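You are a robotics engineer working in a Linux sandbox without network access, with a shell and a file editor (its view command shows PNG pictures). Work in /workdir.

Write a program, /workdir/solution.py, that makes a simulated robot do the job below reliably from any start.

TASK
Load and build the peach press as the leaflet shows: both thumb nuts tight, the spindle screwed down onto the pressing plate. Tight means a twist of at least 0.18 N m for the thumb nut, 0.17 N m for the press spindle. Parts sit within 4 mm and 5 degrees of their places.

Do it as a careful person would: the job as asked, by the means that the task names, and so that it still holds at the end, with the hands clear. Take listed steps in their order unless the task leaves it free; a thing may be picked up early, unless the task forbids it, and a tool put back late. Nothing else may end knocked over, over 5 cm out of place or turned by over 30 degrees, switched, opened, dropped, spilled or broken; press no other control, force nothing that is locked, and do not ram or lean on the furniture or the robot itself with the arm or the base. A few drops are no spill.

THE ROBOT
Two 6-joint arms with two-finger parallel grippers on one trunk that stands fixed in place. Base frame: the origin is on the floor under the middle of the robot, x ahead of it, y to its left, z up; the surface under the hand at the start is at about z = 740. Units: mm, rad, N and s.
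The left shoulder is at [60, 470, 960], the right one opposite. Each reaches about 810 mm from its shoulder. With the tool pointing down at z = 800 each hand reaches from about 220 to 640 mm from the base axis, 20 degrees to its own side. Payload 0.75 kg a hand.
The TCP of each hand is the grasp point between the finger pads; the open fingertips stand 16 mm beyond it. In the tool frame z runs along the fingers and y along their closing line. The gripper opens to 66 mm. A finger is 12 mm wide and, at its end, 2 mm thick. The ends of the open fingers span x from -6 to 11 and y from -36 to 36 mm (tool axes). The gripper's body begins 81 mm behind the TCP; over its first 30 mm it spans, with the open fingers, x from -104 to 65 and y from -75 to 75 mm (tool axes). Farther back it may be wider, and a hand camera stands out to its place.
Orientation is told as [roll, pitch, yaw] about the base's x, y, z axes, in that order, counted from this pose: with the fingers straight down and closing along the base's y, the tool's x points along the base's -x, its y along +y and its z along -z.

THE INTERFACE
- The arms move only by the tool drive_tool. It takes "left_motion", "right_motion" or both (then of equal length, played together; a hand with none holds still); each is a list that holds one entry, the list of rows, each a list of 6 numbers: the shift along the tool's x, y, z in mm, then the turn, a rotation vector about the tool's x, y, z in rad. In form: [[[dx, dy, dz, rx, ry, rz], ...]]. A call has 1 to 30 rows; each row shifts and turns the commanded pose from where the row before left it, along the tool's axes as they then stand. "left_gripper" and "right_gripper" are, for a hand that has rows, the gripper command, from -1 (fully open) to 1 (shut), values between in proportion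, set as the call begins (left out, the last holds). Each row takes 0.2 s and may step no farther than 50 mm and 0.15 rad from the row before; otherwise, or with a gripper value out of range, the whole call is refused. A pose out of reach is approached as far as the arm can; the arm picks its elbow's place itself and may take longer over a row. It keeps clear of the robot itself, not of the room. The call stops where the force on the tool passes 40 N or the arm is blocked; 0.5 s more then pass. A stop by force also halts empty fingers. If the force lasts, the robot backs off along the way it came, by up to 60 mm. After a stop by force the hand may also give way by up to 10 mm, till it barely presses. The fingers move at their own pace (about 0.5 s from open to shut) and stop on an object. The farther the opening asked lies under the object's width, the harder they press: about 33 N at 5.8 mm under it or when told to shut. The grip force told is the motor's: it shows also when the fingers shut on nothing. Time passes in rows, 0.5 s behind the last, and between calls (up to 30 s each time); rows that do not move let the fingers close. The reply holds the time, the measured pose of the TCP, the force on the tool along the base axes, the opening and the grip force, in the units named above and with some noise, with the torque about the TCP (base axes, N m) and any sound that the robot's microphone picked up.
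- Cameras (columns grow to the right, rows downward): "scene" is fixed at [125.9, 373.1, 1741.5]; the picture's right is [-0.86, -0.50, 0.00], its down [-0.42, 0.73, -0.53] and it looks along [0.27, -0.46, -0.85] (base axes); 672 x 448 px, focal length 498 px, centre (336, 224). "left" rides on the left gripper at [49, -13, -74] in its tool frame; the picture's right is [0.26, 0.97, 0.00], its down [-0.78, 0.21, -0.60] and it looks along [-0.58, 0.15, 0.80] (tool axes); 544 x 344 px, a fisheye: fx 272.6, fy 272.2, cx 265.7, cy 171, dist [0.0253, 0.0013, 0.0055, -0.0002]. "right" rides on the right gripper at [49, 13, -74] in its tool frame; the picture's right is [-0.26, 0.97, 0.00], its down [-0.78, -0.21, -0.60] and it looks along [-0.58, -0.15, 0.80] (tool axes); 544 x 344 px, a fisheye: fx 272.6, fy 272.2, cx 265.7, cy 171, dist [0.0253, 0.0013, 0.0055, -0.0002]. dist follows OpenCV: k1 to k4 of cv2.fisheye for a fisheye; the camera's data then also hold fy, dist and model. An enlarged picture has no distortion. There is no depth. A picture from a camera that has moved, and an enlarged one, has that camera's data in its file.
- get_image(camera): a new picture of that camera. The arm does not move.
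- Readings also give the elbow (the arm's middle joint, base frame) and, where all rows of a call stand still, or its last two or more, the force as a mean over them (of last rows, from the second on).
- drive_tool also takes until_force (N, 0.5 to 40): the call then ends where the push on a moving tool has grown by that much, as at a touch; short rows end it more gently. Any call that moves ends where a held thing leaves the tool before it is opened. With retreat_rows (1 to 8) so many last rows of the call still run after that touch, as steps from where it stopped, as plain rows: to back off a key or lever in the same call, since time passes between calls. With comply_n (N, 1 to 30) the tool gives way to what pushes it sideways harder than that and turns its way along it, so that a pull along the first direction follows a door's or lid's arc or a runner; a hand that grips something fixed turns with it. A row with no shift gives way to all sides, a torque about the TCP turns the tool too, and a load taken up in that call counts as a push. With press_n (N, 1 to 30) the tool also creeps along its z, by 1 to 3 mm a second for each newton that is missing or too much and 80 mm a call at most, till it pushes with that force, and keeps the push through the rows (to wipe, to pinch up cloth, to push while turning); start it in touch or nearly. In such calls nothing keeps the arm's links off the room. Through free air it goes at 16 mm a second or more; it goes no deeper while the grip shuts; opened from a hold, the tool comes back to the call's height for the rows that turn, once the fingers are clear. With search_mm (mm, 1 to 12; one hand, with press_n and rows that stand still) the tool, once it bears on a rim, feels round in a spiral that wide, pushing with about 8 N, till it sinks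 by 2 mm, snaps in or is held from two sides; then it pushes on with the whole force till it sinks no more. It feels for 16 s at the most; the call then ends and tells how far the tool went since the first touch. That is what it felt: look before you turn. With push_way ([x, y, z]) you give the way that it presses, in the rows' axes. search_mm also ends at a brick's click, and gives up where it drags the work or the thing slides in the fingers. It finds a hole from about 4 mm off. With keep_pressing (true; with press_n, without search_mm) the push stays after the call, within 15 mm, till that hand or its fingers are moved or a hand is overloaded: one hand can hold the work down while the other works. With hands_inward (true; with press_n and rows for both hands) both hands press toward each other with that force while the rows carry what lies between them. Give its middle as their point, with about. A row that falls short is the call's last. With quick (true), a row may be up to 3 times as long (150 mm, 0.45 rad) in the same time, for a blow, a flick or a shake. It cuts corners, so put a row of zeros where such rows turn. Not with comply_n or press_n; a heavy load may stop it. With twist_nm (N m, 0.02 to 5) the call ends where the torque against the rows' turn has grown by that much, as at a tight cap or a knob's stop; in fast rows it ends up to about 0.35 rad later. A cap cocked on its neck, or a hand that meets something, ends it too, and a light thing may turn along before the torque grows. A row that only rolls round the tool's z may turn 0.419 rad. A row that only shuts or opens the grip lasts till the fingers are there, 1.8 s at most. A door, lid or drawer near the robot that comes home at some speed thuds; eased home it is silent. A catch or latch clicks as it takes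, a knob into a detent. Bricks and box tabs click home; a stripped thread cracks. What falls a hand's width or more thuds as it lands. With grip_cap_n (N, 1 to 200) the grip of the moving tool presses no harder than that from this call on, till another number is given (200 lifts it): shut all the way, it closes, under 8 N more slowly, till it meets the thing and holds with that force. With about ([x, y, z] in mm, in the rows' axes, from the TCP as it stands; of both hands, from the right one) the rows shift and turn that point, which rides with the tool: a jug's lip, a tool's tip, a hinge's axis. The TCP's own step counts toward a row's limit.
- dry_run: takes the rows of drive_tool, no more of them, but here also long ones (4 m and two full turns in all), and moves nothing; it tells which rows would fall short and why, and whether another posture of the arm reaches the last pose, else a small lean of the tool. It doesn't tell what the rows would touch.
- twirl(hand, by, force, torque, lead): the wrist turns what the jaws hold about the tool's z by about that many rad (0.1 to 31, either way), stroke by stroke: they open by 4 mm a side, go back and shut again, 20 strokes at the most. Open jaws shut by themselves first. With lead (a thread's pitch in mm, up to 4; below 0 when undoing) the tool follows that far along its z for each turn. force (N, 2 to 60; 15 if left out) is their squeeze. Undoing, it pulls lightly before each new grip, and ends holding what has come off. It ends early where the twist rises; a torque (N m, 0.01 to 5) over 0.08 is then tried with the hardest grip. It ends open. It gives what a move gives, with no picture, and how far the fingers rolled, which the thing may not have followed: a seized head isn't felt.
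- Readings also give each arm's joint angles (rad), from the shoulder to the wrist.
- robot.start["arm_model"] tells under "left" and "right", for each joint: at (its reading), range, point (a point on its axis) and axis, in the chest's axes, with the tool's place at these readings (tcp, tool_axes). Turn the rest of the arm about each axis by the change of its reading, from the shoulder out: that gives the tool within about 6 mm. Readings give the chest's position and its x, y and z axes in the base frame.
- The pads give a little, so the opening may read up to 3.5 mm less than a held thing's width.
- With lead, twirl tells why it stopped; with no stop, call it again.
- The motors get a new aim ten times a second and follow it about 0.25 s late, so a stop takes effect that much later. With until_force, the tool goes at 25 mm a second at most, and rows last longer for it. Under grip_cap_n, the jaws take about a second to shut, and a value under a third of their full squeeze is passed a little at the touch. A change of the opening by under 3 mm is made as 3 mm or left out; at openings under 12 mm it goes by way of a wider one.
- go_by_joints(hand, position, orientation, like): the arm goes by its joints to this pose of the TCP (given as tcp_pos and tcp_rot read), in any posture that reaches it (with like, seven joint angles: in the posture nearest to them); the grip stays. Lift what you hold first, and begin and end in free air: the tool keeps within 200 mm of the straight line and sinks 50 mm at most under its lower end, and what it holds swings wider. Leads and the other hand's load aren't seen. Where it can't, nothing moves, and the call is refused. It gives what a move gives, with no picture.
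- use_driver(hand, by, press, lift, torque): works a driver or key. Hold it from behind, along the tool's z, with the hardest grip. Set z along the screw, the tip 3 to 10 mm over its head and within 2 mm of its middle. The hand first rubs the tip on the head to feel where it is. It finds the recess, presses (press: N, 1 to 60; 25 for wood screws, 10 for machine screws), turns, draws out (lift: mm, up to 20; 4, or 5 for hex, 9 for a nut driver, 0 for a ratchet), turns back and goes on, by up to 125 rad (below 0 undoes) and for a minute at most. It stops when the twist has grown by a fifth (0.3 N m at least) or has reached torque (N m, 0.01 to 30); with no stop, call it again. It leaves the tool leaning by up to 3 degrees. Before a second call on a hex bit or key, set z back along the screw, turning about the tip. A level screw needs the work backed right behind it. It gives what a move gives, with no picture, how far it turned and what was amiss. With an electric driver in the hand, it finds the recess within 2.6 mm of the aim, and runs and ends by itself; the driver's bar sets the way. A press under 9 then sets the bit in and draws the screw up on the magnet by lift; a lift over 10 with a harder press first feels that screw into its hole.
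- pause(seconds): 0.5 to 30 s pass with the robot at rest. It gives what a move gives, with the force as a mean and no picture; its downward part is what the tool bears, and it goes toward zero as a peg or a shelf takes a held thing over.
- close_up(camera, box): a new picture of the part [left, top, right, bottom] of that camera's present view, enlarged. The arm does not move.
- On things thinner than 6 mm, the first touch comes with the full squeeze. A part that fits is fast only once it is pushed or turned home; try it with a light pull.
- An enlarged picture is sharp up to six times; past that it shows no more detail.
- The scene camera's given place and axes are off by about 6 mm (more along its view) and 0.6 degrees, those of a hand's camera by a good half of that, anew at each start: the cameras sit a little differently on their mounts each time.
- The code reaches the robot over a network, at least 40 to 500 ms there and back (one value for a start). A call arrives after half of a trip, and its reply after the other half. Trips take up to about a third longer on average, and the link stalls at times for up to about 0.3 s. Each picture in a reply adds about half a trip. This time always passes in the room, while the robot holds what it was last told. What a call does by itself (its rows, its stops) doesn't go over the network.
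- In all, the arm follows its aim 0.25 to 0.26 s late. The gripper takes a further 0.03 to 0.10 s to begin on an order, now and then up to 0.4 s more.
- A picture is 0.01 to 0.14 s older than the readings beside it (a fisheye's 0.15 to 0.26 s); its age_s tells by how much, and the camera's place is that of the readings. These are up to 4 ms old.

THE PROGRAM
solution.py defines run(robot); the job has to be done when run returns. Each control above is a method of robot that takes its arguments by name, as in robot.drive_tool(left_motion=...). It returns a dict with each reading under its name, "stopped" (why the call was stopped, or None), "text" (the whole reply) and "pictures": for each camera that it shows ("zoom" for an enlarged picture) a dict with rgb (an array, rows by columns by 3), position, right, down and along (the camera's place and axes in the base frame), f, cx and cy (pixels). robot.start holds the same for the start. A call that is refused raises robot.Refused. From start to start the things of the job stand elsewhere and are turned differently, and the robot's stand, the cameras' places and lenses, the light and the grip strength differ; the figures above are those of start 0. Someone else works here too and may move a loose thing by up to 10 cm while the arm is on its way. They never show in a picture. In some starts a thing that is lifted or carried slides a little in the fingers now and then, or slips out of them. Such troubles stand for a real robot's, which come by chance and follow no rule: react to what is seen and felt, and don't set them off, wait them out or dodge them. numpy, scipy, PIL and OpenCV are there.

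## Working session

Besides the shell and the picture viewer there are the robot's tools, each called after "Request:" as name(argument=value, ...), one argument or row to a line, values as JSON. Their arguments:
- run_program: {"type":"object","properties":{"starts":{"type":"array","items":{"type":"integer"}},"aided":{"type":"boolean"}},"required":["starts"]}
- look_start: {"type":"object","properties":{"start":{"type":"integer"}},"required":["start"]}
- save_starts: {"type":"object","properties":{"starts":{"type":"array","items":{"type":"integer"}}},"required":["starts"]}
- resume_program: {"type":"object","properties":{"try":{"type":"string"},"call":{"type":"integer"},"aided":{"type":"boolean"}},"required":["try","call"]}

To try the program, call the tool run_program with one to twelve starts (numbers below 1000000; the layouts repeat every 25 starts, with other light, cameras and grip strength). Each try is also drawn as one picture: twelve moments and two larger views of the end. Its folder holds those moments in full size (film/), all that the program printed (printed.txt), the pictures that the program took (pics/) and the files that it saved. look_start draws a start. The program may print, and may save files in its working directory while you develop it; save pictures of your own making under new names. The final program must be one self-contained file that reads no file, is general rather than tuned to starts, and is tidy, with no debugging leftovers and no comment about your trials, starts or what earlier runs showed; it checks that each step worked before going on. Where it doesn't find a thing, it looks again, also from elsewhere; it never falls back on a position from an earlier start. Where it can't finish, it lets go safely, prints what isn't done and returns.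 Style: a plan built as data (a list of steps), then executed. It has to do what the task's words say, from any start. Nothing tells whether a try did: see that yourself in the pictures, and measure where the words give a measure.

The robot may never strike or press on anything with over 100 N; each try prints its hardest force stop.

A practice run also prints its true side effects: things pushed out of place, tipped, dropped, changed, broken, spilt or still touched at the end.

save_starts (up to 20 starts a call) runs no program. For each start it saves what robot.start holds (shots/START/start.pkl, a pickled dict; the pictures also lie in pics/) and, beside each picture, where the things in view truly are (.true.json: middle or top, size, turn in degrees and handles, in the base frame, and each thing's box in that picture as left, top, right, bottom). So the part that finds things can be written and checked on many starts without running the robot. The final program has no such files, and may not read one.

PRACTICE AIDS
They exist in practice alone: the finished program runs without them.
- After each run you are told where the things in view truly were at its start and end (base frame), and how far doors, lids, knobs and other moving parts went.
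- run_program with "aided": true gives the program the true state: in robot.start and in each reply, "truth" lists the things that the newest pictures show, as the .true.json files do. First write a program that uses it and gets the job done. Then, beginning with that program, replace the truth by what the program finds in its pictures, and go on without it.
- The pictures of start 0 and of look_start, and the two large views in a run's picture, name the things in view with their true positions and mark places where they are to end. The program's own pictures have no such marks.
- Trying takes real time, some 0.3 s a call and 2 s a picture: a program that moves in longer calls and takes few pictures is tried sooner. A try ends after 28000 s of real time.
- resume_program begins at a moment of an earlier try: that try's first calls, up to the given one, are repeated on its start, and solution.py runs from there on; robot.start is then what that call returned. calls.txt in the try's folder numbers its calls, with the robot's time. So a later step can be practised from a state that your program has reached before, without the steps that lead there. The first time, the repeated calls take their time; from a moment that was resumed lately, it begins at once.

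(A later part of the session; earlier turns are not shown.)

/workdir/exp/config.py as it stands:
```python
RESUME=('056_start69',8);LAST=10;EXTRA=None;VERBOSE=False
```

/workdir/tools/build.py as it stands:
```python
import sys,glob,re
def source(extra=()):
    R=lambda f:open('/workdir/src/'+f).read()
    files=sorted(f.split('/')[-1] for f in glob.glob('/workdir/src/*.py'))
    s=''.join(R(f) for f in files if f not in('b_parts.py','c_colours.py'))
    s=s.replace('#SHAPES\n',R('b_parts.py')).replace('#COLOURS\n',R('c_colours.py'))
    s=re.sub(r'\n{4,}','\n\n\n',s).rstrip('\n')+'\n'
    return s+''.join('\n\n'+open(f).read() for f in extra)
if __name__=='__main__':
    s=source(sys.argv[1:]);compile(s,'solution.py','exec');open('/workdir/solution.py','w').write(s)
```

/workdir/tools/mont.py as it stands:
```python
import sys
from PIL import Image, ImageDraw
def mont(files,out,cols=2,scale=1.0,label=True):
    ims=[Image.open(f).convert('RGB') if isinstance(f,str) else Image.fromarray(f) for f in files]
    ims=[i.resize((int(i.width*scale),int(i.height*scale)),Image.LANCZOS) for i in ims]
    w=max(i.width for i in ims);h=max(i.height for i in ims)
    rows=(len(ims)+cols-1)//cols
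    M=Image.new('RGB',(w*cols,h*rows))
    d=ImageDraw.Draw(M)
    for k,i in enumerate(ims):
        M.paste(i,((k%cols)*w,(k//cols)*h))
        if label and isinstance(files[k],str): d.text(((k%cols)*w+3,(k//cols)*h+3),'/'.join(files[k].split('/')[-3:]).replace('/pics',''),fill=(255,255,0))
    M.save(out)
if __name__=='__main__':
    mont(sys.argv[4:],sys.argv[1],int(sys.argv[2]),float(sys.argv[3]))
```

Request:
resume_program(
  try="056_start69",
  call=417,
  aided=true,
)

```text
start 69: the program ran to its end; ended at 708 s after 93 calls; force stops 0; side effects: none; picture: runs/057_start69/film.png
truly, at the start (base frame, mm): press base middle [406.0, 2.0, 811.0], turned -37.0 degrees; juice pan middle [372.0, 234.0, 753.0], turned -98.0 degrees; drain plate middle [582.0, 307.0, 764.0], turned -69.0 degrees; press sleeve middle [339.0, 391.0, 773.0], turned -137.0 degrees; peach ring middle [401.0, -172.0, 752.0], turned -86.0 degrees; divider plate middle [551.0, 386.0, 762.0], turned -69.0 degrees; peach ring middle [406.0, -248.0, 752.0], turned -86.0 degrees; pressing plate middle [612.0, 227.0, 779.0], turned -69.0 degrees; cross bar middle [658.0, -95.0, 748.0], turned 119.0 degrees; thumb nut middle [627.0, -174.0, 748.0], turned 70.0 degrees; thumb nut middle [446.0, -343.0, 748.0], turned 50.0 degrees; press spindle middle [741.0, -304.0, 756.0], turned -42.0 degrees; fruit dish middle [404.0, -210.0, 744.0], turned -86.0 degrees; spindle rest middle [544.0, -289.0, 760.0], turned -100.0 degrees; plate board middle [582.0, 307.0, 750.0], turned -69.0 degrees
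truly, at the end (base frame, mm): press base middle [348.0, 114.0, 811.0], turned -60.0 degrees; juice pan middle [348.0, 114.0, 765.0], turned -114.0 degrees; drain plate middle [348.0, 115.0, 760.0], turned 122.0 degrees; press sleeve middle [349.0, 115.0, 789.0], turned -134.0 degrees; peach ring middle [348.0, 117.0, 793.0], turned 83.0 degrees; divider plate middle [348.0, 116.0, 782.0], turned -66.0 degrees; peach ring middle [348.0, 116.0, 772.0], turned 38.0 degrees; pressing plate middle [348.0, 115.0, 820.0], turned 108.0 degrees; cross bar middle [658.0, -95.0, 748.0], turned 119.0 degrees; thumb nut middle [627.0, -174.0, 748.0], turned 70.0 degrees; thumb nut middle [446.0, -343.0, 748.0], turned 50.0 degrees; press spindle middle [741.0, -304.0, 756.0], turned -42.0 degrees; plate board middle [582.0, 307.0, 750.0], turned -69.0 degrees; fruit dish middle [404.0, -210.0, 744.0], turned -86.0 degrees; spindle rest middle [544.0, -289.0, 760.0], turned -100.0 degrees
```

```bash
cd /workdir && grep -v measure_load runs/057_start69/log.txt | cut -c1-150 | head -20; awk '$1>=420 && $1<=450' runs/057_start69/trace.txt | awk '{print $1,$4,$6,$7,$8,$16,$17,$18}' | sed 's/<try_centring//; s/<nudge//' | tr '\n' ';'; python tools/mont.py tmp/m.png 2 0.8 $(ls runs/057_start69/ov04[2-5]* | head -2)
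```

```text
[417 0s 417] == 8 upper ring in the middle
[421 598s 420]   ~ look base(348,114,811,-60,0) pan(348,114,765,-114,0) drain(348,115,760,122,0) sleeve(349,116,789,-133,0) ring1(350,119,793,83,0) di
[421 598s 421]   measure PRESS e0.73 p0.61 s0.54 moved [-0.7  0.1 -0.7] [0.7 0.3 0.2] truth [ 9.3 -4.4 -0.2]
[421 598s 421]   try_centring RING e0.94 p0.02 s0.94 moved [-0.2 -3.9 -0. ] [-0.  0.  0.] truth [ 8.4 -5.9 -0.8]
[422 601s 422]   grip left 0.0 26.0 tilt 0 q [-0.87, 0.51, 1.54, 0.02, 1.16, -0.64]
[432 613s 435]   grip left 0.0 26.1 tilt 1 q [-0.87, 0.58, 1.57, 0.01, 1.04, -0.63]
[436 618s 442]   ~ look ring1(348,117,793,83,0)
[436 618s 442]   measure PRESS e0.74 p0.59 s0.57 moved [ 0.  -0.2 -0.4] [ 0.6  0.3 -0.1] truth [ 9.4 -4.2  0.1]
[436 618s 442]   try_centring RING e0.92 p0.04 s0.91 moved [ 1.3 -2.3 -0.1] [-0. -0.  0.] truth [ 7.6 -3.8  3.5]
[437 621s 444]   grip left 0.0 25.6 tilt 1 q [-0.87, 0.51, 1.53, 0.0, 1.16, -0.63]
[448 633s 452]   grip left 0.0 26.0 tilt 2 q [-0.86, 0.58, 1.57, 0.0, 1.04, -0.63]
[452 638s 458]   measure PRESS e0.75 p0.60 s0.56 moved [-0.1 -0.  -0.5] [0.6 0.3 0.1] truth [ 9.5 -4.3 -0.1]
[452 638s 458]   try_centring RING e0.91 p0.06 s0.93 moved [ 0.6 -1.7 -0.1] [-0. -0.  0.] truth [ 8.3 -4.7  3.3]
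[452 638s 458] == 9 pressing plate into the sleeve
[456 646s 464]   recheck PRESSER e0.88 p0.98 s1.00 moved [-0.7  0.9  0.5] [-0.1  0.2  0. ] truth [10.4 -8.2  0. ]
[473 664s 475]   grip left 20.5 33.1 tilt 13 q [-0.38, 0.99, 0.85, -0.07, 1.16, -2.73]
[479 676s 486]   ~ look pressing(350,114,866,108,1)
[481 678s 490]   measure PRESS e0.68 p0.75 s0.35 moved [ 0.3 -0.3  0.7] [0.2 0.  0.1] truth [ 9.3 -4.4  1.2]
[499 695s 511]   ~ look sleeve(348,116,789,-133,0)
[510 708s 525]   ~ look sleeve(349,115,789,-134,0) pressing(348,115,820,108,0)
422 grip [353.3, 127.3, 857.2] [6, -8, -1];423 follow<straight [357.1, 128.5, 827.3] [2, -2, 3];424 settle [356.8, 127.8, 822.0] [-1, -1, -1];425 settle [357.3, 128.7, 822.0] [3, -4, 0];426 settle [357.9, 129.3, 815.1] [1, 0, 0];427 settle [358.2, 127.2, 815.2] [4, -5, -1];428 settle [357.6, 127.9, 813.7] [4, -4, 0];429 settle [356.0, 125.8, 814.0] [-4, 6, -1];430 settle [356.4, 122.9, 814.3] [-1, 0, 0];431 settle [355.6, 122.4, 814.3] [1, 0, 0];432 grip<let_go [355.3, 122.2, 814.4] [1, 0, -1];433 follow<straight<let_go [354.7, 123.9, 858.7] [0, 0, -4];434 grip<let_go [354.9, 123.8, 859.2] [-2, 2, 0];437 grip [355.1, 123.6, 859.1] [1, -3, 0];438 follow<straight [357.0, 128.0, 828.1] [1, -2, 3];439 settle [354.1, 127.9, 821.2] [1, -2, 0];440 settle [355.1, 126.1, 821.1] [2, -4, 0];441 settle [356.1, 126.9, 821.2] [1, -1, -2];442 settle [355.5, 128.0, 821.0] [0, -1, 0];443 settle [354.2, 127.5, 813.7] [0, 2, 0];444 settle [354.9, 126.6, 814.3] [-4, 5, -1];445 settle [356.0, 127.3, 814.7] [-2, 3, -2];446 settle [356.4, 125.3, 814.7] [-1, 1, -1];447 settle [356.7, 122.8, 814.7] [0, 0, 0];448 grip<let_go [356.8, 122.6, 814.8] [0, 0, -1];449 follow<straight<let_go [356.5, 124.1, 860.6] [-1, 0, -5];450 grip<let_go [356.6, 124.2, 861.1] [-1, 3, 0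];
```

View /workdir/tmp/m.png

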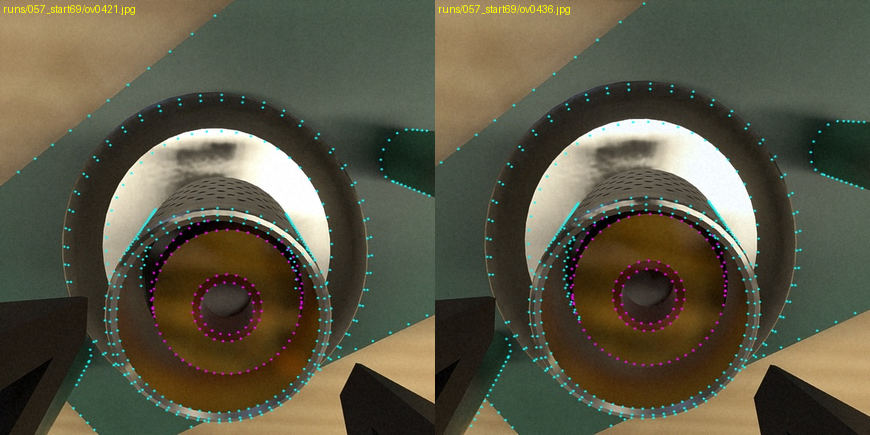

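```bash
cd /workdir && cat tools/go.sh && cat tools/sum.sh && wc -l src/*.py && awk 'length>120 {print FILENAME": "FNR}' src/*.py; ls runs | tail -15
```

```text
#!/bin/bash
# go.sh [run i [last [extra [verbose]]]]
cd /workdir
if [ -n "$1" ] && [ "$1" != - ]; then R="('$1',$2)"; python -c "import pickle;print('resume call',pickle.load(open('runs/$1/state$2.pkl','rb'))['n'])"; else R=None; fi
X=None; [ -n "$4" ] && [ "$4" != - ] && X="'/workdir/$4'"
echo "RESUME=$R;LAST=${3:-None};EXTRA=$X;VERBOSE=${5:-True}" > exp/config.py; [ -f exp/more.py ] && cat exp/more.py >> exp/config.py
python tools/build.py exp/harness.py && python -c "import solution"
#!/bin/bash
# sum.sh RUNPREFIX : prints, stops, tighten per start
cd /workdir
for d in runs/$1_*; do echo "== $d $(tail -1 $d/log.txt | cut -c1-100)"; grep -v "torque grew" $d/log.txt | grep ">>\|!!" | sed 's/ [0-9]*s [0-9]*\]/]/; s/>> //; s/drive_tool//; s/; the commanded pose is now the measured one//; s/thumb nut/nut/g' | cut -c1-${2:-110} | tr '\n' ' '; echo; done
   147 src/a_geometry.py
    62 src/b_parts.py
   255 src/b_shapes.py
    14 src/c_colours.py
   308 src/c_vision.py
   199 src/d_arm.py
   169 src/e_room.py
   276 src/f_finding.py
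   124 src/g_grips.py
   667 src/h_builder.py
   283 src/i_job.py
  2504 total
054_start30
054_start31
054_start32
054_start43
054_start52
055_start43
056_start51
056_start58
056_start59
056_start60
056_start63
056_start64
056_start66
056_start69
057_start69
```

```bash
cd /workdir && cat src/i_job.py
```

```text
# ---------------------------------------------------------------- the job

MOST_MISHAPS = 12


class Job:
    def __init__(self, robot):
        self.arms = [Arm(robot, side) for side in SHOULDERS]
        self.room = Room(self.arms, [Thing(name, shape) for name, shape in THINGS])
        self.named = {thing.name: thing for thing in self.room.things}
        self.base = self.named['press base']
        self.scout, self.press = Scout(self.arms, self.room, self.base), Press(self.base, self.room)
        self.hands = Hands(self.arms, self.room, self.scout)
        self.mishaps = 0

    def look_around(self):
        """Calibrates the arms on the press base and finds everything on the table."""
        for arm in self.arms:
            self.room.park(arm)
        views, stations = [], list(SURVEYS)
        while not self.scout.find(self.base, views, spread=[12, 12, 12, 0.05, 0.05, 0.08]):
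            if not stations:
                raise Trouble('the press base is nowhere to be seen')
            views += self.scout.survey(stations.pop(0))
        for arm in self.arms:
            self.scout.calibrate(arm)
        while missing := self.scout.find_all(views):
            if not stations:
                raise Trouble('not found: ' + ', '.join(thing.name for thing in missing))
            views += self.scout.survey(stations.pop(0))
        for thing in self.room.things:
            self.room.bed(thing)
        self.scout.find_table_edges(views)
        self.room.floor = TABLE

    def place_base(self):
        """Pulls the base to where the arms can work on it, after clearing its way."""
        hauler = Hauler(self.hands, self.base)
        for _ in range(10):
            pull = hauler.next_pull()
            if pull is None:
                return
            post, target, things, arm, wrist = pull
            if things:
                way = [Thing('', BASE, pose) for trail in TRAILS
                       for pose in pulled(self.base.pose, post, target[None], trail)[0]]
                self.careful(things[0], self.hands.set_aside, things[0], keep_clear=way)
            else:
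                self.careful(self.base, hauler.pull, post, target, arm, wrist)

    def careful(self, thing, action, *details, **options):
        """Carries out an action with a thing; after a mishap it frees the hands, looks again and gives False."""
        try:
            return action(*details, **options)
        except Trouble as trouble:
            print(f'{thing.name}: {trouble}')
            self.mishaps += 1
            if self.mishaps > MOST_MISHAPS or isinstance(trouble, Stuck):
                raise
            try:
                for arm in self.arms:
                    self.hands.free(arm)
            except Slipped as slip:
                print(f'{thing.name}: {slip}')
            if isinstance(trouble, OutOfReach):
                self.place_base()
            else:
                self.scout.search(thing)
            return False

    def bring_over(self, arm, seat):
        """Holds the part over its seat and measures both; gives the goal."""
        thing = arm.held
        goal = self.hands.hover(arm, self.press.mouth(seat), seat.entry)
        for _ in range(4):
            if self.hands.measure_load(arm) < seat.match:
                seat.match -= 0.1
                raise Trouble(f'the {thing.name} cannot be made out in the fingers')
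            if not self.press.measure(arm.look(carry(goal, around(seat.surround, 0))), [thing]):
                self.scout.search(self.base)
                self.room.make_way(arm)
                goal = self.hands.hover(arm, self.press.mouth(seat), seat.entry)
                continue
            goal = aligned(self.press.mouth(seat), thing.pose, thing.shape)
            above = shift(z=seat.entry + HOVER) @ goal
            error = step_of(invert(above) @ thing.pose)
            if length(error[:2]) < 5 and length(error[3:]) < 4 * DEG:
                return self.onto_peg(arm, seat, goal) if seat.peg else goal
            arm.straight(above @ invert(arm.in_hand), 8)
        raise Trouble(f'the {thing.name} could not be lined up with its place')

    def onto_peg(self, arm, seat, goal):
        """Moves the held part aside, to see the peg that it hides; gives the goal as that stands."""
        top = self.hands.peek(arm, carry(goal, spots([peg.x for peg in seat.peg.solids], [0], seat.entry)))
        view = arm.look(top + around(20, -seat.entry / 2))
        seat.thing.pose = view.tool @ arm.in_hand
        seen = fit(view, seat.peg, goal, [1.8, 1.8, 0.6, 0.004, 0.004, 0], [seat.thing])
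        return shift(*(seen.pose - goal)[:2, 3]) @ goal if seen.edges > 0.5 else goal

    def set_in(self, arm, seat):
        """Lowers the held part into its seat, feeling round it if need be, and lets go."""
        thing, grips = arm.held, arm.grips
        for aside in np.vstack([np.zeros((2, 3)), around(1.2, 0, 4)]):
            goal = self.bring_over(arm, seat)
            if self.hands.lower(arm, shift(*aside) @ goal, seat.entry) < 2 and not self.hands.has_slid(arm):
                break
            print(f'{thing.name}: it does not go down, trying again')
            arm.straight(shift(z=seat.entry + HOVER) @ goal @ invert(arm.in_hand), 8)
        else:
            raise Trouble(f'the {thing.name} does not go into its place')
        if seat.loose:
            goal = aligned(self.press.place(seat), goal, thing.shape)
            arm.settle(shift(z=grips.drop) @ goal, arm.in_hand, across=0.7, upright=1.2, spin=0.2, tries=6)
            self.press.draw_in(seat)
        self.hands.let_go(arm, grips.release)

    def is_seated(self, arm, seat):
        thing = seat.thing
        view = arm.look(np.vstack([extent(thing, 8), carry(self.press.place(seat), around(70, 0))]))
        self.press.measure(view, [thing])
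        goal = aligned(self.press.place(seat), thing.pose, thing.shape)
        seen = refit(view, thing.shape, goal, [2, 2, 1.5, 0.025, 0.025, 0.02], [6, 6, 6, 0.2, 0.2, 0.1], [self.base])
        if seen.near_merit < 0.45:
            thing.fallen = True
            self.scout.search(thing)
            return False
        thing.pose, thing.seen_from = seen.pose, view.eye
        height, sight = (invert(goal) @ seen.pose)[2, 3], unit(thing.middle - view.eye)
        if -6 < height < 3:
            thing.pose = shift(*-sight * height * sight[2] / (sight[2] ** 2 + 0.06)) @ seen.pose
            error = step_of(invert(aligned(goal, thing.pose, thing.shape)) @ thing.pose)
            if length(error[:2]) < seat.leeway and length(error[3:]) < 3.5 * DEG:
                return True
        print(f'{thing.name}: it does not sit well, taking it up again')
        seat.leeway = max(seat.leeway, min(seat.leeway + 0.5, 3.2))
        return False

    def has_caught(self, seat):
        """Whether a part that left the fingers is on its thread, from which it can't be pulled."""
        thing = seat.thing
        away = step_of(invert(aligned(self.press.place(seat), thing.pose, thing.shape)) @ thing.pose)
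        return thing.fallen and length(away[:2]) < 6 and -13 < away[2] < 3 and length(away[3:]) < 8 * DEG

    def try_seat(self, seat):
        thing = seat.thing
        if seat.thread and self.has_caught(seat):
            return True
        pick_costs, sight_costs = self.hands.pick_costs(thing).min(1), GRIPS[thing.shape].sight_costs
        for spare in (SPARE, 0.01):
            put_costs = self.hands.put_costs(thing, self.press.mouth(seat), seat.entry, spare) + sight_costs
            direct = np.isfinite(pick_costs + put_costs).any()
            if direct or np.isfinite(self.hands.best_spot(thing, pick_costs, put_costs, ())[0]):
                break
        if not np.isfinite(put_costs).any():
            raise OutOfReach('its place is out of reach')
        if not direct:
            self.hands.set_aside(thing, put_costs)
            return False
        arm = self.hands.pick(thing, put_costs)
        if arm is None:
            return False
        self.set_in(arm, seat)
        return self.is_seated(arm, seat)

    def seat_part(self, name, guides=(), **place):
        thing = self.named[name]
        seat = Seat(thing, guides=[self.named[other] for other in guides], **place)
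        if not any(self.careful(thing, self.try_seat, seat) for _ in range(12)):
            raise Trouble(f'the {name} could not be put in its place')
        self.press.add(thing)

    def try_centring(self, ring, z):
        if not np.isfinite(self.hands.pick_costs(ring, POKE)).any():
            return False
        arm, poke = self.hands.approach(ring, POKE, np.zeros((len(self.arms), 1)))
        for _ in range(5):
            view = arm.look(ring.middle + around(75, -25))
            if not self.press.measure(view, [ring]):
                raise Trouble('the press cannot be made out')
            place = aligned(self.base.pose @ shift(z=z), ring.pose, RING)
            seen = fit(view, RING, place, [2.5, 2.5, 0.4, 0.004, 0.004, 0], [self.base])
            if seen.edges < 0.45:
                raise Trouble(f'the {ring.name} cannot be made out')
            ring.pose, way = seen.pose, (place - seen.pose)[:2, 3]
            if length(way) < 2.4:
                return True
            self.hands.nudge(arm, ring.pose @ poke, way)
        return False

    def centre_ring(self, name, z):
        """Slides the upper ring back to the middle if the sleeve has pushed it aside."""
        ring = self.named[name]
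        self.press.remove(ring)
        if not any(self.careful(self.base, self.try_centring, ring, z) for _ in range(2)):
            print(f'{name}: it may be off the middle')
        self.press.add(ring)

    def try_screwing(self, thing, thread):
        """Screws a seated part down; tells whether it got tight."""
        self.press.remove(thing)
        try:
            screwing = Screwing(self.hands, self.press, thing, thread)
            twist = screwing.run()
        finally:
            self.press.add(thing)
        if twist < thread.twist:
            raise Trouble(f'the {thing.name} is not tight yet')
        if screwing.left_to_go() > 3.5:
            raise Stuck(f'the {thing.name} is stuck {screwing.left_to_go():.0f} mm over its seat')
        print(f'{thing.name}: tight at {twist:.2f} N m')
        return True

    def screw_part(self, name, **seat):
        thing = self.named[name]
        self.seat_part(name, **seat)
        for _ in range(5):
            if self.careful(self.base, self.try_screwing, thing, seat['thread']):
                return
            if not self.is_on_thread(thing):
                self.press.remove(thing)
                thing.fallen = True
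                self.scout.search(thing)
                self.seat_part(name, **seat)
        raise Trouble(f'the {name} does not get tight')

    def is_on_thread(self, thing):
        pose = self.base.pose @ self.press.seated[thing]
        views = (self.scout.look_down_on(arm, pose[:3, 3], 0, 40) for arm in self.scout.nearest_first(pose[:3, 3]))
        view = next(filter(None, views), None)
        return not view or fit(view, thing.shape, pose, [3, 3, 4, 0.02, 0.02, 0]).near_merit > 0.4

    def stand_clear(self):
        for arm in self.arms:
            self.hands.free(arm)
            self.room.park(arm)


THINGS = [('press base', BASE), ('leaflet', LEAFLET), ('cross bar', BAR), ('first peach ring', RING),
          ('second peach ring', RING), ('press spindle', SPINDLE), ('juice pan', PAN), ('drain plate', DRAIN),
          ('divider plate', DIVIDER), ('pressing plate', PRESSER), ('plate board', BOARD), ('fruit dish', DISH),
          ('first thumb nut', NUT), ('second thumb nut', NUT), ('press sleeve', SLEEVE), ('spindle rest', REST)]

PAN_FLOOR, BAR_TOP = RECESS_FLOOR + 4, POST_TOP + 16
NUT_THREAD = Thread(pitch=1.25, grasp=20, home=BAR_TOP, twist=0.18)
SPINDLE_THREAD = Thread(pitch=1.7, grasp=73, home=PAN_FLOOR + 84, twist=0.17)
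ON_STUD = dict(z=STUD_TOP - 4.5, entry=4.5, leeway=5.5, peg=STUD, thread=NUT_THREAD)
PLAN = [
    ('look over the table', Job.look_around, {}),
    ('bring the base within reach', Job.place_base, {}),
    ('juice pan into the base', Job.seat_part,
     dict(name='juice pan', z=RECESS_FLOOR, entry=5, leeway=2.8, surround=115)),
    ('drain plate onto the pin', Job.seat_part,
     dict(name='drain plate', z=PAN_FLOOR, guides=['juice pan'], entry=7, loose=True)),
    ('first peach ring', Job.seat_part, dict(name='first peach ring', z=PAN_FLOOR + 8)),
    ('divider plate', Job.seat_part, dict(name='divider plate', z=PAN_FLOOR + 24)),
    ('second peach ring', Job.seat_part, dict(name='second peach ring', z=PAN_FLOOR + 29)),
    ('sleeve over the stack', Job.seat_part,
     dict(name='press sleeve', z=PAN_FLOOR, guides=['drain plate', 'divider plate'], entry=45, loose=True, leeway=2.5)),
    ('upper ring in the middle', Job.centre_ring, dict(name='second peach ring', z=PAN_FLOOR + 29)),
    ('pressing plate into the sleeve', Job.seat_part,
     dict(name='pressing plate', z=PAN_FLOOR + 45, guides=['press sleeve'], entry=21, loose=True, leeway=2.5)),
    ('cross bar onto the studs', Job.seat_part,
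     dict(name='cross bar', z=POST_TOP, entry=STUD_TOP - POST_TOP, leeway=3, peg=STUDS)),
    ('first thumb nut, tight', Job.screw_part, dict(name='first thumb nut', x=POST_X, **ON_STUD)),
    ('second thumb nut, tight', Job.screw_part, dict(name='second thumb nut', x=-POST_X, **ON_STUD)),
    ('spindle down onto the pressing plate, tight', Job.screw_part,
     dict(name='press spindle', z=BAR_TOP - 21, guides=['cross bar'], entry=21, leeway=5, thread=SPINDLE_THREAD)),
    ('hands clear', Job.stand_clear, {}),
]


def run(robot):
    job = Job(robot)
    for number, (title, action, details) in enumerate(PLAN):
        try:
            action(job, **details)
        except (Trouble, robot.Refused) as trouble:
            print(f'Stopped: {trouble}. Not done: ' + '; '.join(step[0] for step in PLAN[number:]))
            with suppress(Trouble, robot.Refused):
                job.stand_clear()
            return
        print(f'Done: {title}')
```

```bash
cd /workdir && cat src/h_builder.py | sed -n 1,420p
```

```text
# ---------------------------------------------------------------- handling the parts

HOVER = 22.0
GRAZE = 1.5
EMPTY = 0.5     # fingers that shut farther than this hold nothing
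SPARE = 0.09    # of each joint's range, for a thing that lies in the fingers otherwise than planned


@dataclass
class Thread:
    pitch: float
    grasp: float    # the height of the grasp point over the foot of the turned thing
    home: float     # the height of that foot over the table when it has run down
    twist: float    # the torque that counts as tight


@dataclass
class Seat:
    """Where a part belongs on the press base."""
    thing: Thing
    z: float
    x: float = 0.0
    guides: tuple = ()      # the seated parts with which it has to be lined up on its way down
    entry: float = 0.0      # how far above the seat the part can first touch something
    loose: bool = False     # its guides have play, and are drawn to the middle with it
    leeway: float = 2.2     # how far aside it may seem to be; more where its place centres it
    surround: float = 75.0  # how far around it the press has to be looked at, to be seen past the held part
    peg: Shape = None       # what the part goes onto, if that has to be measured by itself
    thread: Thread = None
    match: float = 0.5      # how clearly it has to be seen in the fingers


class Hands:
    """Picks things up and puts them down."""

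    def __init__(self, arms, room, scout):
        self.arms, self.room, self.scout = arms, room, scout
        self.taken_from = None

    def costs(self, thing, pose, grips, opening, rise, **limits):
        """The cost of working at a thing in a pose, by arm, turn of the thing and grip."""
        tools = pose @ likenesses(thing.shape)[:, None] @ grips.tools
        return np.array([work_costs(self.room, arm, [thing], tools, opening, rise, **limits) for arm in self.arms])

    def pick_costs(self, thing, grips=None):
        grips = grips or GRIPS[thing.shape]
        return self.costs(thing, thing.pose, grips, grips.opening, 25, graze=GRAZE) + grips.costs

    def put_costs(self, thing, goal, entry, spare=SPARE):
        grips = GRIPS[thing.shape]
        return self.costs(thing, shift(z=grips.drop) @ goal, grips, grips.release, entry + HOVER, spare=spare).min(1)

    def recheck(self, arm, thing):
        """Looks at a thing from where the arm is and corrects its pose; tells whether it is still there."""
        view, shape = arm.look(extent(thing, 16)), thing.shape
        seen = refit(view, shape, thing.pose, doubt(shape, 3, max(shape.wobble, 0.04 * thing.fallen)),
                     doubt(shape, 9, max(shape.wobble, 0.1)), self.room.others(thing))
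        if seen.near_merit > 0.5:
            thing.pose, thing.seen_from = seen.pose, view.eye
            self.room.bed(thing)
        return seen.near_merit > 0.5

    def free_spots(self, thing, keep_clear):
        """Poses in which a thing could lie on the table well clear of all else, the nearest first."""
        shape = thing.shape
        rest = min(shape.rests, key=lambda pose: pose[2, 3])
        headings = np.arange(0, shape.symmetry or 2 * np.pi * (lean(rest) > 0.1) + 0.1, 30 * DEG)
        x, y, yaw = grid(np.arange(self.room.front + 30, 680, 35), np.arange(self.room.right + 80, 560, 35), headings)
        poses = shift(x, y, TABLE) @ turn('z', yaw) @ rest
        points = carry(poses, shape.creases[::len(shape.creases) // 30, 0])
        gaps = np.minimum(points[..., 0] - self.room.front, points[..., 1] - self.room.right - 40).min(1)
        for other in self.room.others(thing) + list(keep_clear):
            near = length(poses[:, :3, 3] - other.middle) < other.shape.radius + 2 * shape.radius + 40
            gaps[near] = np.minimum(gaps[near], other.distance(points[near]).min(1))
        poses = poses[gaps > 28]
        return poses[np.argsort(length(poses[:, :3, 3] - thing.middle))]

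    def best_spot(self, thing, first_costs, later_costs, keep_clear):
        """The free spot to which a thing can be taken, and from which it can be taken on, at the least cost."""
        grips, spots = GRIPS[thing.shape], self.free_spots(thing, keep_clear)
        spots, later = spots[::len(spots) // 250 + 1], later_costs + grips.costs

        def total(put, take):
            return (first_costs + put).min((-1, -2)) + (later + take).min((-1, -2))

        rough = np.full((len(spots), *first_costs.shape), np.inf)
        for side, arm in enumerate(self.arms):
            ways = np.isfinite(first_costs[side]) | np.isfinite(later[side]) & (later[side].argsort().argsort() < 24)
            if ways.any():
                turns = likenesses(thing.shape)[::1 if thing.shape.symmetry else 2, None]
                tools = spots[:, None, None] @ turns @ grips.tools[ways]
                rough[:, side, ways] = reach_costs(arm, tools, 25).min(1)
        detours = length(spots[:, :3, 3] - thing.middle) / 250
        choices = []
        estimates = total(rough, rough) + detours
        for index in np.argsort(estimates)[:np.isfinite(estimates).sum()]:
            put = self.put_costs(thing, shift(z=grips.overhang) @ spots[index], 0)
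            take = self.costs(thing, spots[index], grips, grips.opening, 25).min(1)
            choices.append((total(put, take) + detours[index], spots[index], put))
            if len(choices) >= 60 or sum(np.isfinite(choice[0]) for choice in choices) >= 8:
                break
        return min(choices, key=lambda choice: choice[0], default=(np.inf, None, None))

    def set_aside(self, thing, later_costs=None, keep_clear=()):
        """Moves a thing to a free spot on the table; tells whether it got there."""
        grips = GRIPS[thing.shape]
        if later_costs is None:
            later_costs = np.zeros((len(self.arms), len(grips.tools)))
        cost, spot, put_costs = self.best_spot(thing, self.pick_costs(thing).min(1), later_costs, keep_clear)
        if np.isfinite(cost):
            arm = self.pick(thing, put_costs)
        else:
            choices = [grips] + [odd for shape, odd in ODD_GRIPS if shape is thing.shape and thing.fallen]
            usable = [choice for choice in choices if np.isfinite(self.pick_costs(thing, choice)).any()]
            if not usable:
                return self.uncover(thing, keep_clear)
            arm = self.pick(thing, np.zeros((len(self.arms), 1)), usable[-1])
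            if arm:
                self.measure_load(arm)
                first_costs = np.array([grips.costs + (np.inf if other is arm else 0) for other in self.arms])
                _, spot, put_costs = self.best_spot(thing, first_costs, later_costs, keep_clear)
                arm = self.hand_over(arm, put_costs)
        if arm:
            self.put_down(arm, spot)
        return bool(arm)

    def meeting(self, giver, taker, later_costs):
        """The giver's posture and the taker's grip for passing the held thing in the air between the arms."""
        thing, grips = giver.held, GRIPS[giver.held.shape]
        x, y, z, *angles = grid([380, 460], [-100, 0, 100], [950, 1030], np.arange(0, 360, 30) * DEG,
                                np.array([45, 65, 85]) * DEG, np.arange(0, 360, 45) * DEG)
        tools = shift(x, y, z) @ pointing(*angles)
        costs = reach_costs(giver, tools, 0) + (z - 950) / 200
        tools, costs = tools[costs < 2], costs[costs < 2]
        costs += 20 * (self.room.clearance(giver, giver.solve(tools)) < 25)
        best = (np.inf, None, None)
        for grip, later in zip(grips.tools, later_costs + grips.costs):
            for turned in likenesses(thing.shape) if later < best[0] else ():
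                totals = later + costs + strain(taker.solve(tools @ giver.in_hand @ turned @ grip))
                tool = tools[totals.argmin()]
                if totals.min() < best[0]:
                    taking = tool @ giver.in_hand @ turned @ grip
                    with self.room.minding(giver, giver.solve(tool)):
                        gap = min(self.room.clearance(taker, work_postures(taker, taking, 0), opening, [thing]).min()
                                  for opening in (grips.width, grips.opening))
                    total = totals.min() + reach_costs(taker, taking, 0) + (15 / gap if gap > 2 else np.inf)
                    best = min(best, (total, giver.solve(tool), turned @ grip), key=lambda way: way[0])
        if best[1] is None:
            raise Trouble(f'the {thing.name} cannot be passed to the other hand')
        return best[1:]

    def hand_over(self, giver, later_costs):
        """Passes the held thing to the other hand, which takes it by a grip that suits what comes later."""
        thing, side = giver.held, 1 - self.arms.index(giver)
        taker = self.arms[side]
        posture, grip = self.meeting(giver, taker, later_costs[side])
        self.room.travel(giver, posture)
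        self.measure_load(giver)
        with self.room.minding(giver, giver.joints):
            self.room.travel(taker, taker.solve(thing.pose @ grip @ shift(z=-STAND_OFF)))
            taker.grip(OPEN)
            seen = fit(taker.look(extent(thing, 16)), thing.shape, thing.pose, [2.5] * 3 + [0.03] * 3,
                       self.room.things[-1:])
            thing.pose = aligned(seen.pose, thing.pose, thing.shape) if seen.near_merit > 0.45 else thing.pose
            if not self.grasp(taker, thing, GRIPS[thing.shape], thing.pose @ grip):
                self.room.park(taker)
                raise Trouble(f'the {taker.side} hand got no hold of the {thing.name}')
        self.let_go(giver, giver.grips.release)
        with self.room.minding(taker, taker.joints):
            self.room.park(giver)
        self.measure_load(taker)
        return taker

    def put_down(self, arm, spot):
        thing, grips = arm.held, arm.grips
        goal = self.hover(arm, shift(z=grips.overhang) @ spot, 0)
        self.measure_load(arm)
        self.lower(arm, aligned(goal, thing.pose, thing.shape), 0, exact=False)
        self.let_go(arm, grips.release)
        thing.pose = shift(z=-grips.drop - grips.overhang) @ thing.pose
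        if not self.recheck(arm, thing):
            thing.fallen = True
            self.scout.search(thing)

    def free(self, arm):
        """Lays what an arm holds on the nearest spot that will do or back where it lay, and opens the hand."""
        if arm.held:
            thing, lifted = arm.held, shift(z=arm.grips.overhang)
            thing.pose = arm.tool() @ arm.in_hand
            spots = [*self.free_spots(thing, ())[:200:2], self.taken_from]
            costs = [self.hold_costs(arm, lifted @ spot, 0).min() + 10 * (spot is self.taken_from) for spot in spots]
            self.put_down(arm, spots[np.argmin(costs)])
        arm.grip(OPEN)

    def uncover(self, thing, keep_clear):
        """Sets aside the neighbour that keeps the fingers from a thing."""
        neighbours = [other for other in self.room.others(thing) if other.shape in GRIPS]
        for other in sorted(neighbours, key=lambda other: other.distance(thing.middle))[:3]:
            pose, other.pose = other.pose, None
            freed = np.isfinite(self.pick_costs(thing)).any()
            other.pose = pose
            if freed and np.isfinite(self.pick_costs(other)).any() and not np.isfinite(self.pick_costs(thing)).any():
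                elbow_room = Thing('', Shape([Round((70, 0), (70, 30))]), on_table(thing.pose))
                self.set_aside(other, keep_clear=[*keep_clear, elbow_room])
                return False
        return self.rake(thing)

    def rakes(self, thing):
        """The ways to drag a thing by one of its holes toward a shoulder, as (cost, arm, tool pose, pull)."""
        points = carry(thing.pose, thing.shape.creases[::4, 0])
        for arm, hole, aside, far in product(self.arms, HOLES.get(thing.shape, ()), (0, 0.4, -0.4), (75, 45)):
            hole = carry(thing.pose, hole[None])[0]
            azimuth = heading(hole - arm.shoulder) + aside
            pulls = shift(*carry(turn('z', azimuth), spots(np.linspace(0, -far, 4), [0], 0)).T)
            tools = shift(*hole) @ pointing(azimuth, np.arange(20, 50, 7) * DEG) @ shift(-8, 0, -16)
            costs = work_costs(self.room, arm, [thing], pulls[:, None] @ tools, 0, 0).max(0)
            gaps = np.array([other.distance(carry(pulls, points)).min(1) for other in self.room.others(thing)])
            pushed = (gaps[:, 1:].min(1) < np.minimum(gaps[:, 0] - 2, 3)).sum()
            yield costs.min() + abs(aside) + 100 / far + 8 * pushed, arm, tools[costs.argmin()], pulls[-1]

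    def rake(self, thing):
        """Drags a thing that can't be gripped where it lies, with the shut fingertips in one of its holes."""
        cost, arm, tool, pull = min(self.rakes(thing), key=lambda way: way[0], default=[np.inf] * 4)
        if not np.isfinite(cost):
            raise Trouble(f'the {thing.name} is out of reach')
        self.room.make_way(arm)
        self.room.travel(arm, arm.solve(tool @ shift(z=-STAND_OFF)))
        expected = thing.pose
        if self.recheck(arm, thing):
            tool = shift(*thing.middle - carry(expected, thing.shape.middle[None])[0]) @ tool
            arm.grip(0)
            arm.straight(shift(z=10) @ tool, 8)
            arm.settle(shift(z=4) @ tool, across=1.2, upright=2, tries=6)
            sag = arm.sag.copy()
            for goal in (shift(z=-12) @ tool, shift(z=-12) @ pull @ tool, shift(z=30) @ pull @ tool):
                arm.straight(goal, 7)
                arm.sag = sag.copy()
            arm.grip(OPEN)
            thing.pose = pull @ thing.pose
        self.scout.search(thing, lost=False)
        return False

    def approach(self, thing, grips, later_costs):
        """Takes an open hand to a thing, with the arm and the grip that suit what comes later; gives these."""
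        costs = self.pick_costs(thing, grips) + later_costs[:, None]
        side, turned, way = np.unravel_index(costs.argmin(), costs.shape)
        arm, grip = self.arms[side], likenesses(thing.shape)[turned] @ grips.tools[way]
        self.room.make_way(arm)
        self.room.travel(arm, arm.solve(thing.pose @ grip @ shift(z=-STAND_OFF)))
        arm.grip(OPEN)
        return arm, grip

    def nudge(self, arm, tool, way):
        """Slides a ring some way, from where the hand stands off the pose in which it pokes the ring."""
        arm.grip(0)
        arm.straight(tool @ shift(z=-12), 8)
        arm.settle(tool @ shift(z=-7), across=0.6, upright=1.5, tries=8)
        arm.settle(tool, across=0.8, upright=0.8, tries=6)
        arm.settle(shift(*way + POKE_PLAY * unit(way)) @ tool, across=0.6, tries=6)
        self.let_go(arm, 0)

    def pick(self, thing, later_costs, grips=None):
        """Takes hold of a thing; gives the arm, or None."""
        grips = grips or GRIPS[thing.shape]
        arm, grip = self.approach(thing, grips, later_costs)
        expected = thing.pose
        if not self.recheck(arm, thing):
            self.scout.note_miss(thing)
            self.scout.search(thing)
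            return None
        tool = aligned(thing.pose, expected, thing.shape) @ grip
        change = step_of(invert(expected @ grip) @ tool)
        if (length(change[:3]) > 10 or length(change[3:]) > 0.12
                or not np.isfinite(work_costs(self.room, arm, [thing], tool[None], grips.opening, 25, GRAZE)[0])):
            return None
        if not self.grasp(arm, thing, grips, tool):
            return None
        self.taken_from = thing.pose
        arm.straight(shift(z=25) @ arm.tool(), 8)
        return arm

    def grasp(self, arm, thing, grips, tool):
        """Moves in from where the hand stands off and shuts the fingers; tells whether they hold the thing."""
        arm.grip(grips.opening)
        arm.straight(tool @ shift(z=-22), 10)
        arm.settle(tool @ shift(z=-20), across=0.8, upright=2.5, tries=5)
        arm.settle(tool @ shift(z=-9), across=1.0, upright=2.0, tries=4)
        arm.settle(tool, across=0.7, upright=0.7, tries=8)
        if length(arm.tool()[:3, 3] - tool[:3, 3]) < 2.5:
            arm.grip(0, grips.squeeze)
            if max(grips.width - 5, EMPTY) < arm.opening < grips.width + 4:
                arm.held, arm.in_hand, arm.grips = thing, invert(arm.tool()) @ thing.pose, grips
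                return True
        print(f'{thing.name}: no hold, trying again')
        self.let_go(arm, grips.opening)
        return False

    def let_go(self, arm, opening):
        if arm.held:
            arm.drop()
        arm.grip(opening)
        arm.straight(arm.tool() @ shift(z=-STAND_OFF), 8)
        arm.grip(OPEN)

    def hold_costs(self, arm, goal, entry):
        """The cost of putting what the arm holds at a goal, for each of its turns."""
        grips = arm.grips
        tools = shift(z=grips.drop) @ goal @ likenesses(arm.held.shape) @ invert(arm.in_hand)
        return work_costs(self.room, arm, [arm.held], tools, grips.release, entry + HOVER, graze=6, spare=-0.02)

    def hover(self, arm, goal, entry):
        """Brings what the arm holds over a goal, turned as suits the arm."""
        costs = self.hold_costs(arm, goal, entry)
        if not np.isfinite(costs.min()):
            raise Trouble(f'the {arm.held.name} cannot be put down there as it is held')
        goal = goal @ likenesses(arm.held.shape)[costs.argmin()]
        self.room.travel(arm, arm.solve(shift(z=entry + HOVER) @ goal @ invert(arm.in_hand)))
        return goal

    def peek(self, arm, tops):
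        """Shifts the hand for its camera to look past fingers and load down on one of some pegs; gives that one."""
        tools = shift(*grid(np.arange(-120, 121, 8), np.arange(-120, 121, 8))) @ arm.tool()
        eye, seen = arm.mount[:3, 3], carry(invert(tools @ arm.mount), tops)
        rays = eye + np.linspace(0.25, 0.95, 24)[:, None, None, None] * (carry(invert(tools), tops) - eye)
        gaps = np.minimum(Balls(hand_spheres(arm.opening)).distance(rays),
                          arm.held.shape.distance(carry(invert(arm.in_hand), rays)))
        slant = np.arccos(-unit(tops - (tools @ arm.mount)[:, None, :3, 3])[..., 2])
        costs = (slant / (15 * DEG) + 2 * np.maximum(7 - gaps.min(0), 0)
                 + 20 * (np.abs(seen[..., :2]) > seen[..., 2:] * [0.8, 0.56]).any(-1))
        joints = arm.solve(tools)
        costs += (length(tools[:, :3, 3] - arm.tool()[:3, 3]) / 50 + strain(joints, -0.03))[:, None]
        costs[self.room.clearance(arm, joints) < min(self.room.clearance(arm, arm.joints) - 1, 8)] = np.inf
        place, peg = np.unravel_index(costs.argmin(), costs.shape)
        if np.isfinite(costs.min()):
            arm.straight(tools[place], 12)
        return tops[peg]

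    def measure_load(self, arm):
        """Finds how the held thing lies in the fingers; gives how well that matches the picture."""
        thing = arm.held
        thing.pose = arm.tool() @ arm.in_hand
        view = arm.look(extent(thing, 10))
        if arm.opening < max(arm.grips.width - 8, EMPTY):
            raise Slipped(f'the {arm.drop(fallen=True).name} is gone from the fingers')
        seen = fit_held(view, thing.shape, view.tool @ arm.in_hand, [self.scout.base])
        if seen.edges > 0.48:
            arm.in_hand = invert(view.tool) @ seen.pose
        thing.pose = view.tool @ arm.in_hand
        return seen.edges

    def has_slid(self, arm):
        """Whether the held thing lies otherwise in the fingers than it last did."""
        before, points = arm.in_hand, arm.held.shape.creases[::5, 0]
        self.measure_load(arm)
        return length(carry(aligned(arm.in_hand, before, arm.held.shape), points) - carry(before, points)).max() > 3

    def lower(self, arm, goal, entry, exact=True):
        """Lowers the held thing to where it can be let go; gives by how much it stays above that."""
        drop, slack = arm.grips.drop, 1 if exact else 4
        spin = 0.35 * DEG if arm.held.shape.symmetry and exact else 5 * DEG
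        first = max(entry + 2.5, drop + 4)
        arm.straight(shift(z=first + 5) @ goal @ invert(arm.in_hand), 8)
        arm.settle(shift(z=first) @ goal, arm.in_hand, across=0.55 * slack, spin=spin, tries=12)
        for height in np.linspace(first, drop, int((first - drop) / 6) + 2)[1:]:
            for _ in range(2):
                upright = 0.8 if height == drop else 2
                arm.settle(shift(z=height) @ goal, arm.in_hand, 0.9 * slack, upright, 2 * spin, tries=3)
                reached = (arm.tool() @ arm.in_hand - goal)[2, 3]
                if reached < height + (1.5 if height == drop else 3):
                    break
            else:
                break
        return reached - drop


class Press:
    """The press as it grows: each seated part becomes a piece of the base's shape."""

    def __init__(self, base, room):
        self.base, self.room, self.seated = base, room, {}

    def mouth(self, seat):
        """The seat, lined up with its guides."""
        middle = np.mean([self.seated[thing][:2, 3] for thing in seat.guides] or [[seat.x, 0]], 0)
        return self.base.pose @ shift(*middle, seat.z)

    def place(self, seat):
        return self.base.pose @ shift(seat.x, 0, seat.z) if seat.loose else self.mouth(seat)

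    def draw_in(self, seat):
        """Takes note that the guides of a seat have come along to the middle."""
        for thing in seat.guides:
            self.seated[thing][:2, 3] /= max(length(self.seated[thing][:2, 3]), 1)
        self.reshape()

    def measure(self, view, others):
        """Corrects the press's pose from a view; tells whether the view shows it."""
        places = []
        for spread in ([2, 2, 1.2, 0.006, 0.006, 0.015], [9, 9, 2, 0.01, 0.01, 0.08]):
            seen = fit(view, self.base.shape, on_table(self.base.pose), spread, others)
            confirmed = any(length(seen.pose[:3, 3] - place) < 2 for place in places)
            places.append(seen.pose[:3, 3])
            if seen.edges > (0.33 if confirmed else 0.45):
                self.base.pose = seen.pose
                return True
        return False

    def add(self, thing):
        self.seated[thing] = invert(self.base.pose) @ thing.pose
        self.room.things.remove(thing)
        self.reshape()

    def remove(self, thing):
        thing.pose = self.base.pose @ self.seated.pop(thing)
        self.room.things.append(thing)
        self.reshape()

    def reshape(self):
        self.base.shape = Shape(BASE.solids + [Placed(thing.shape, pose) for thing, pose in self.seated.items()],
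```

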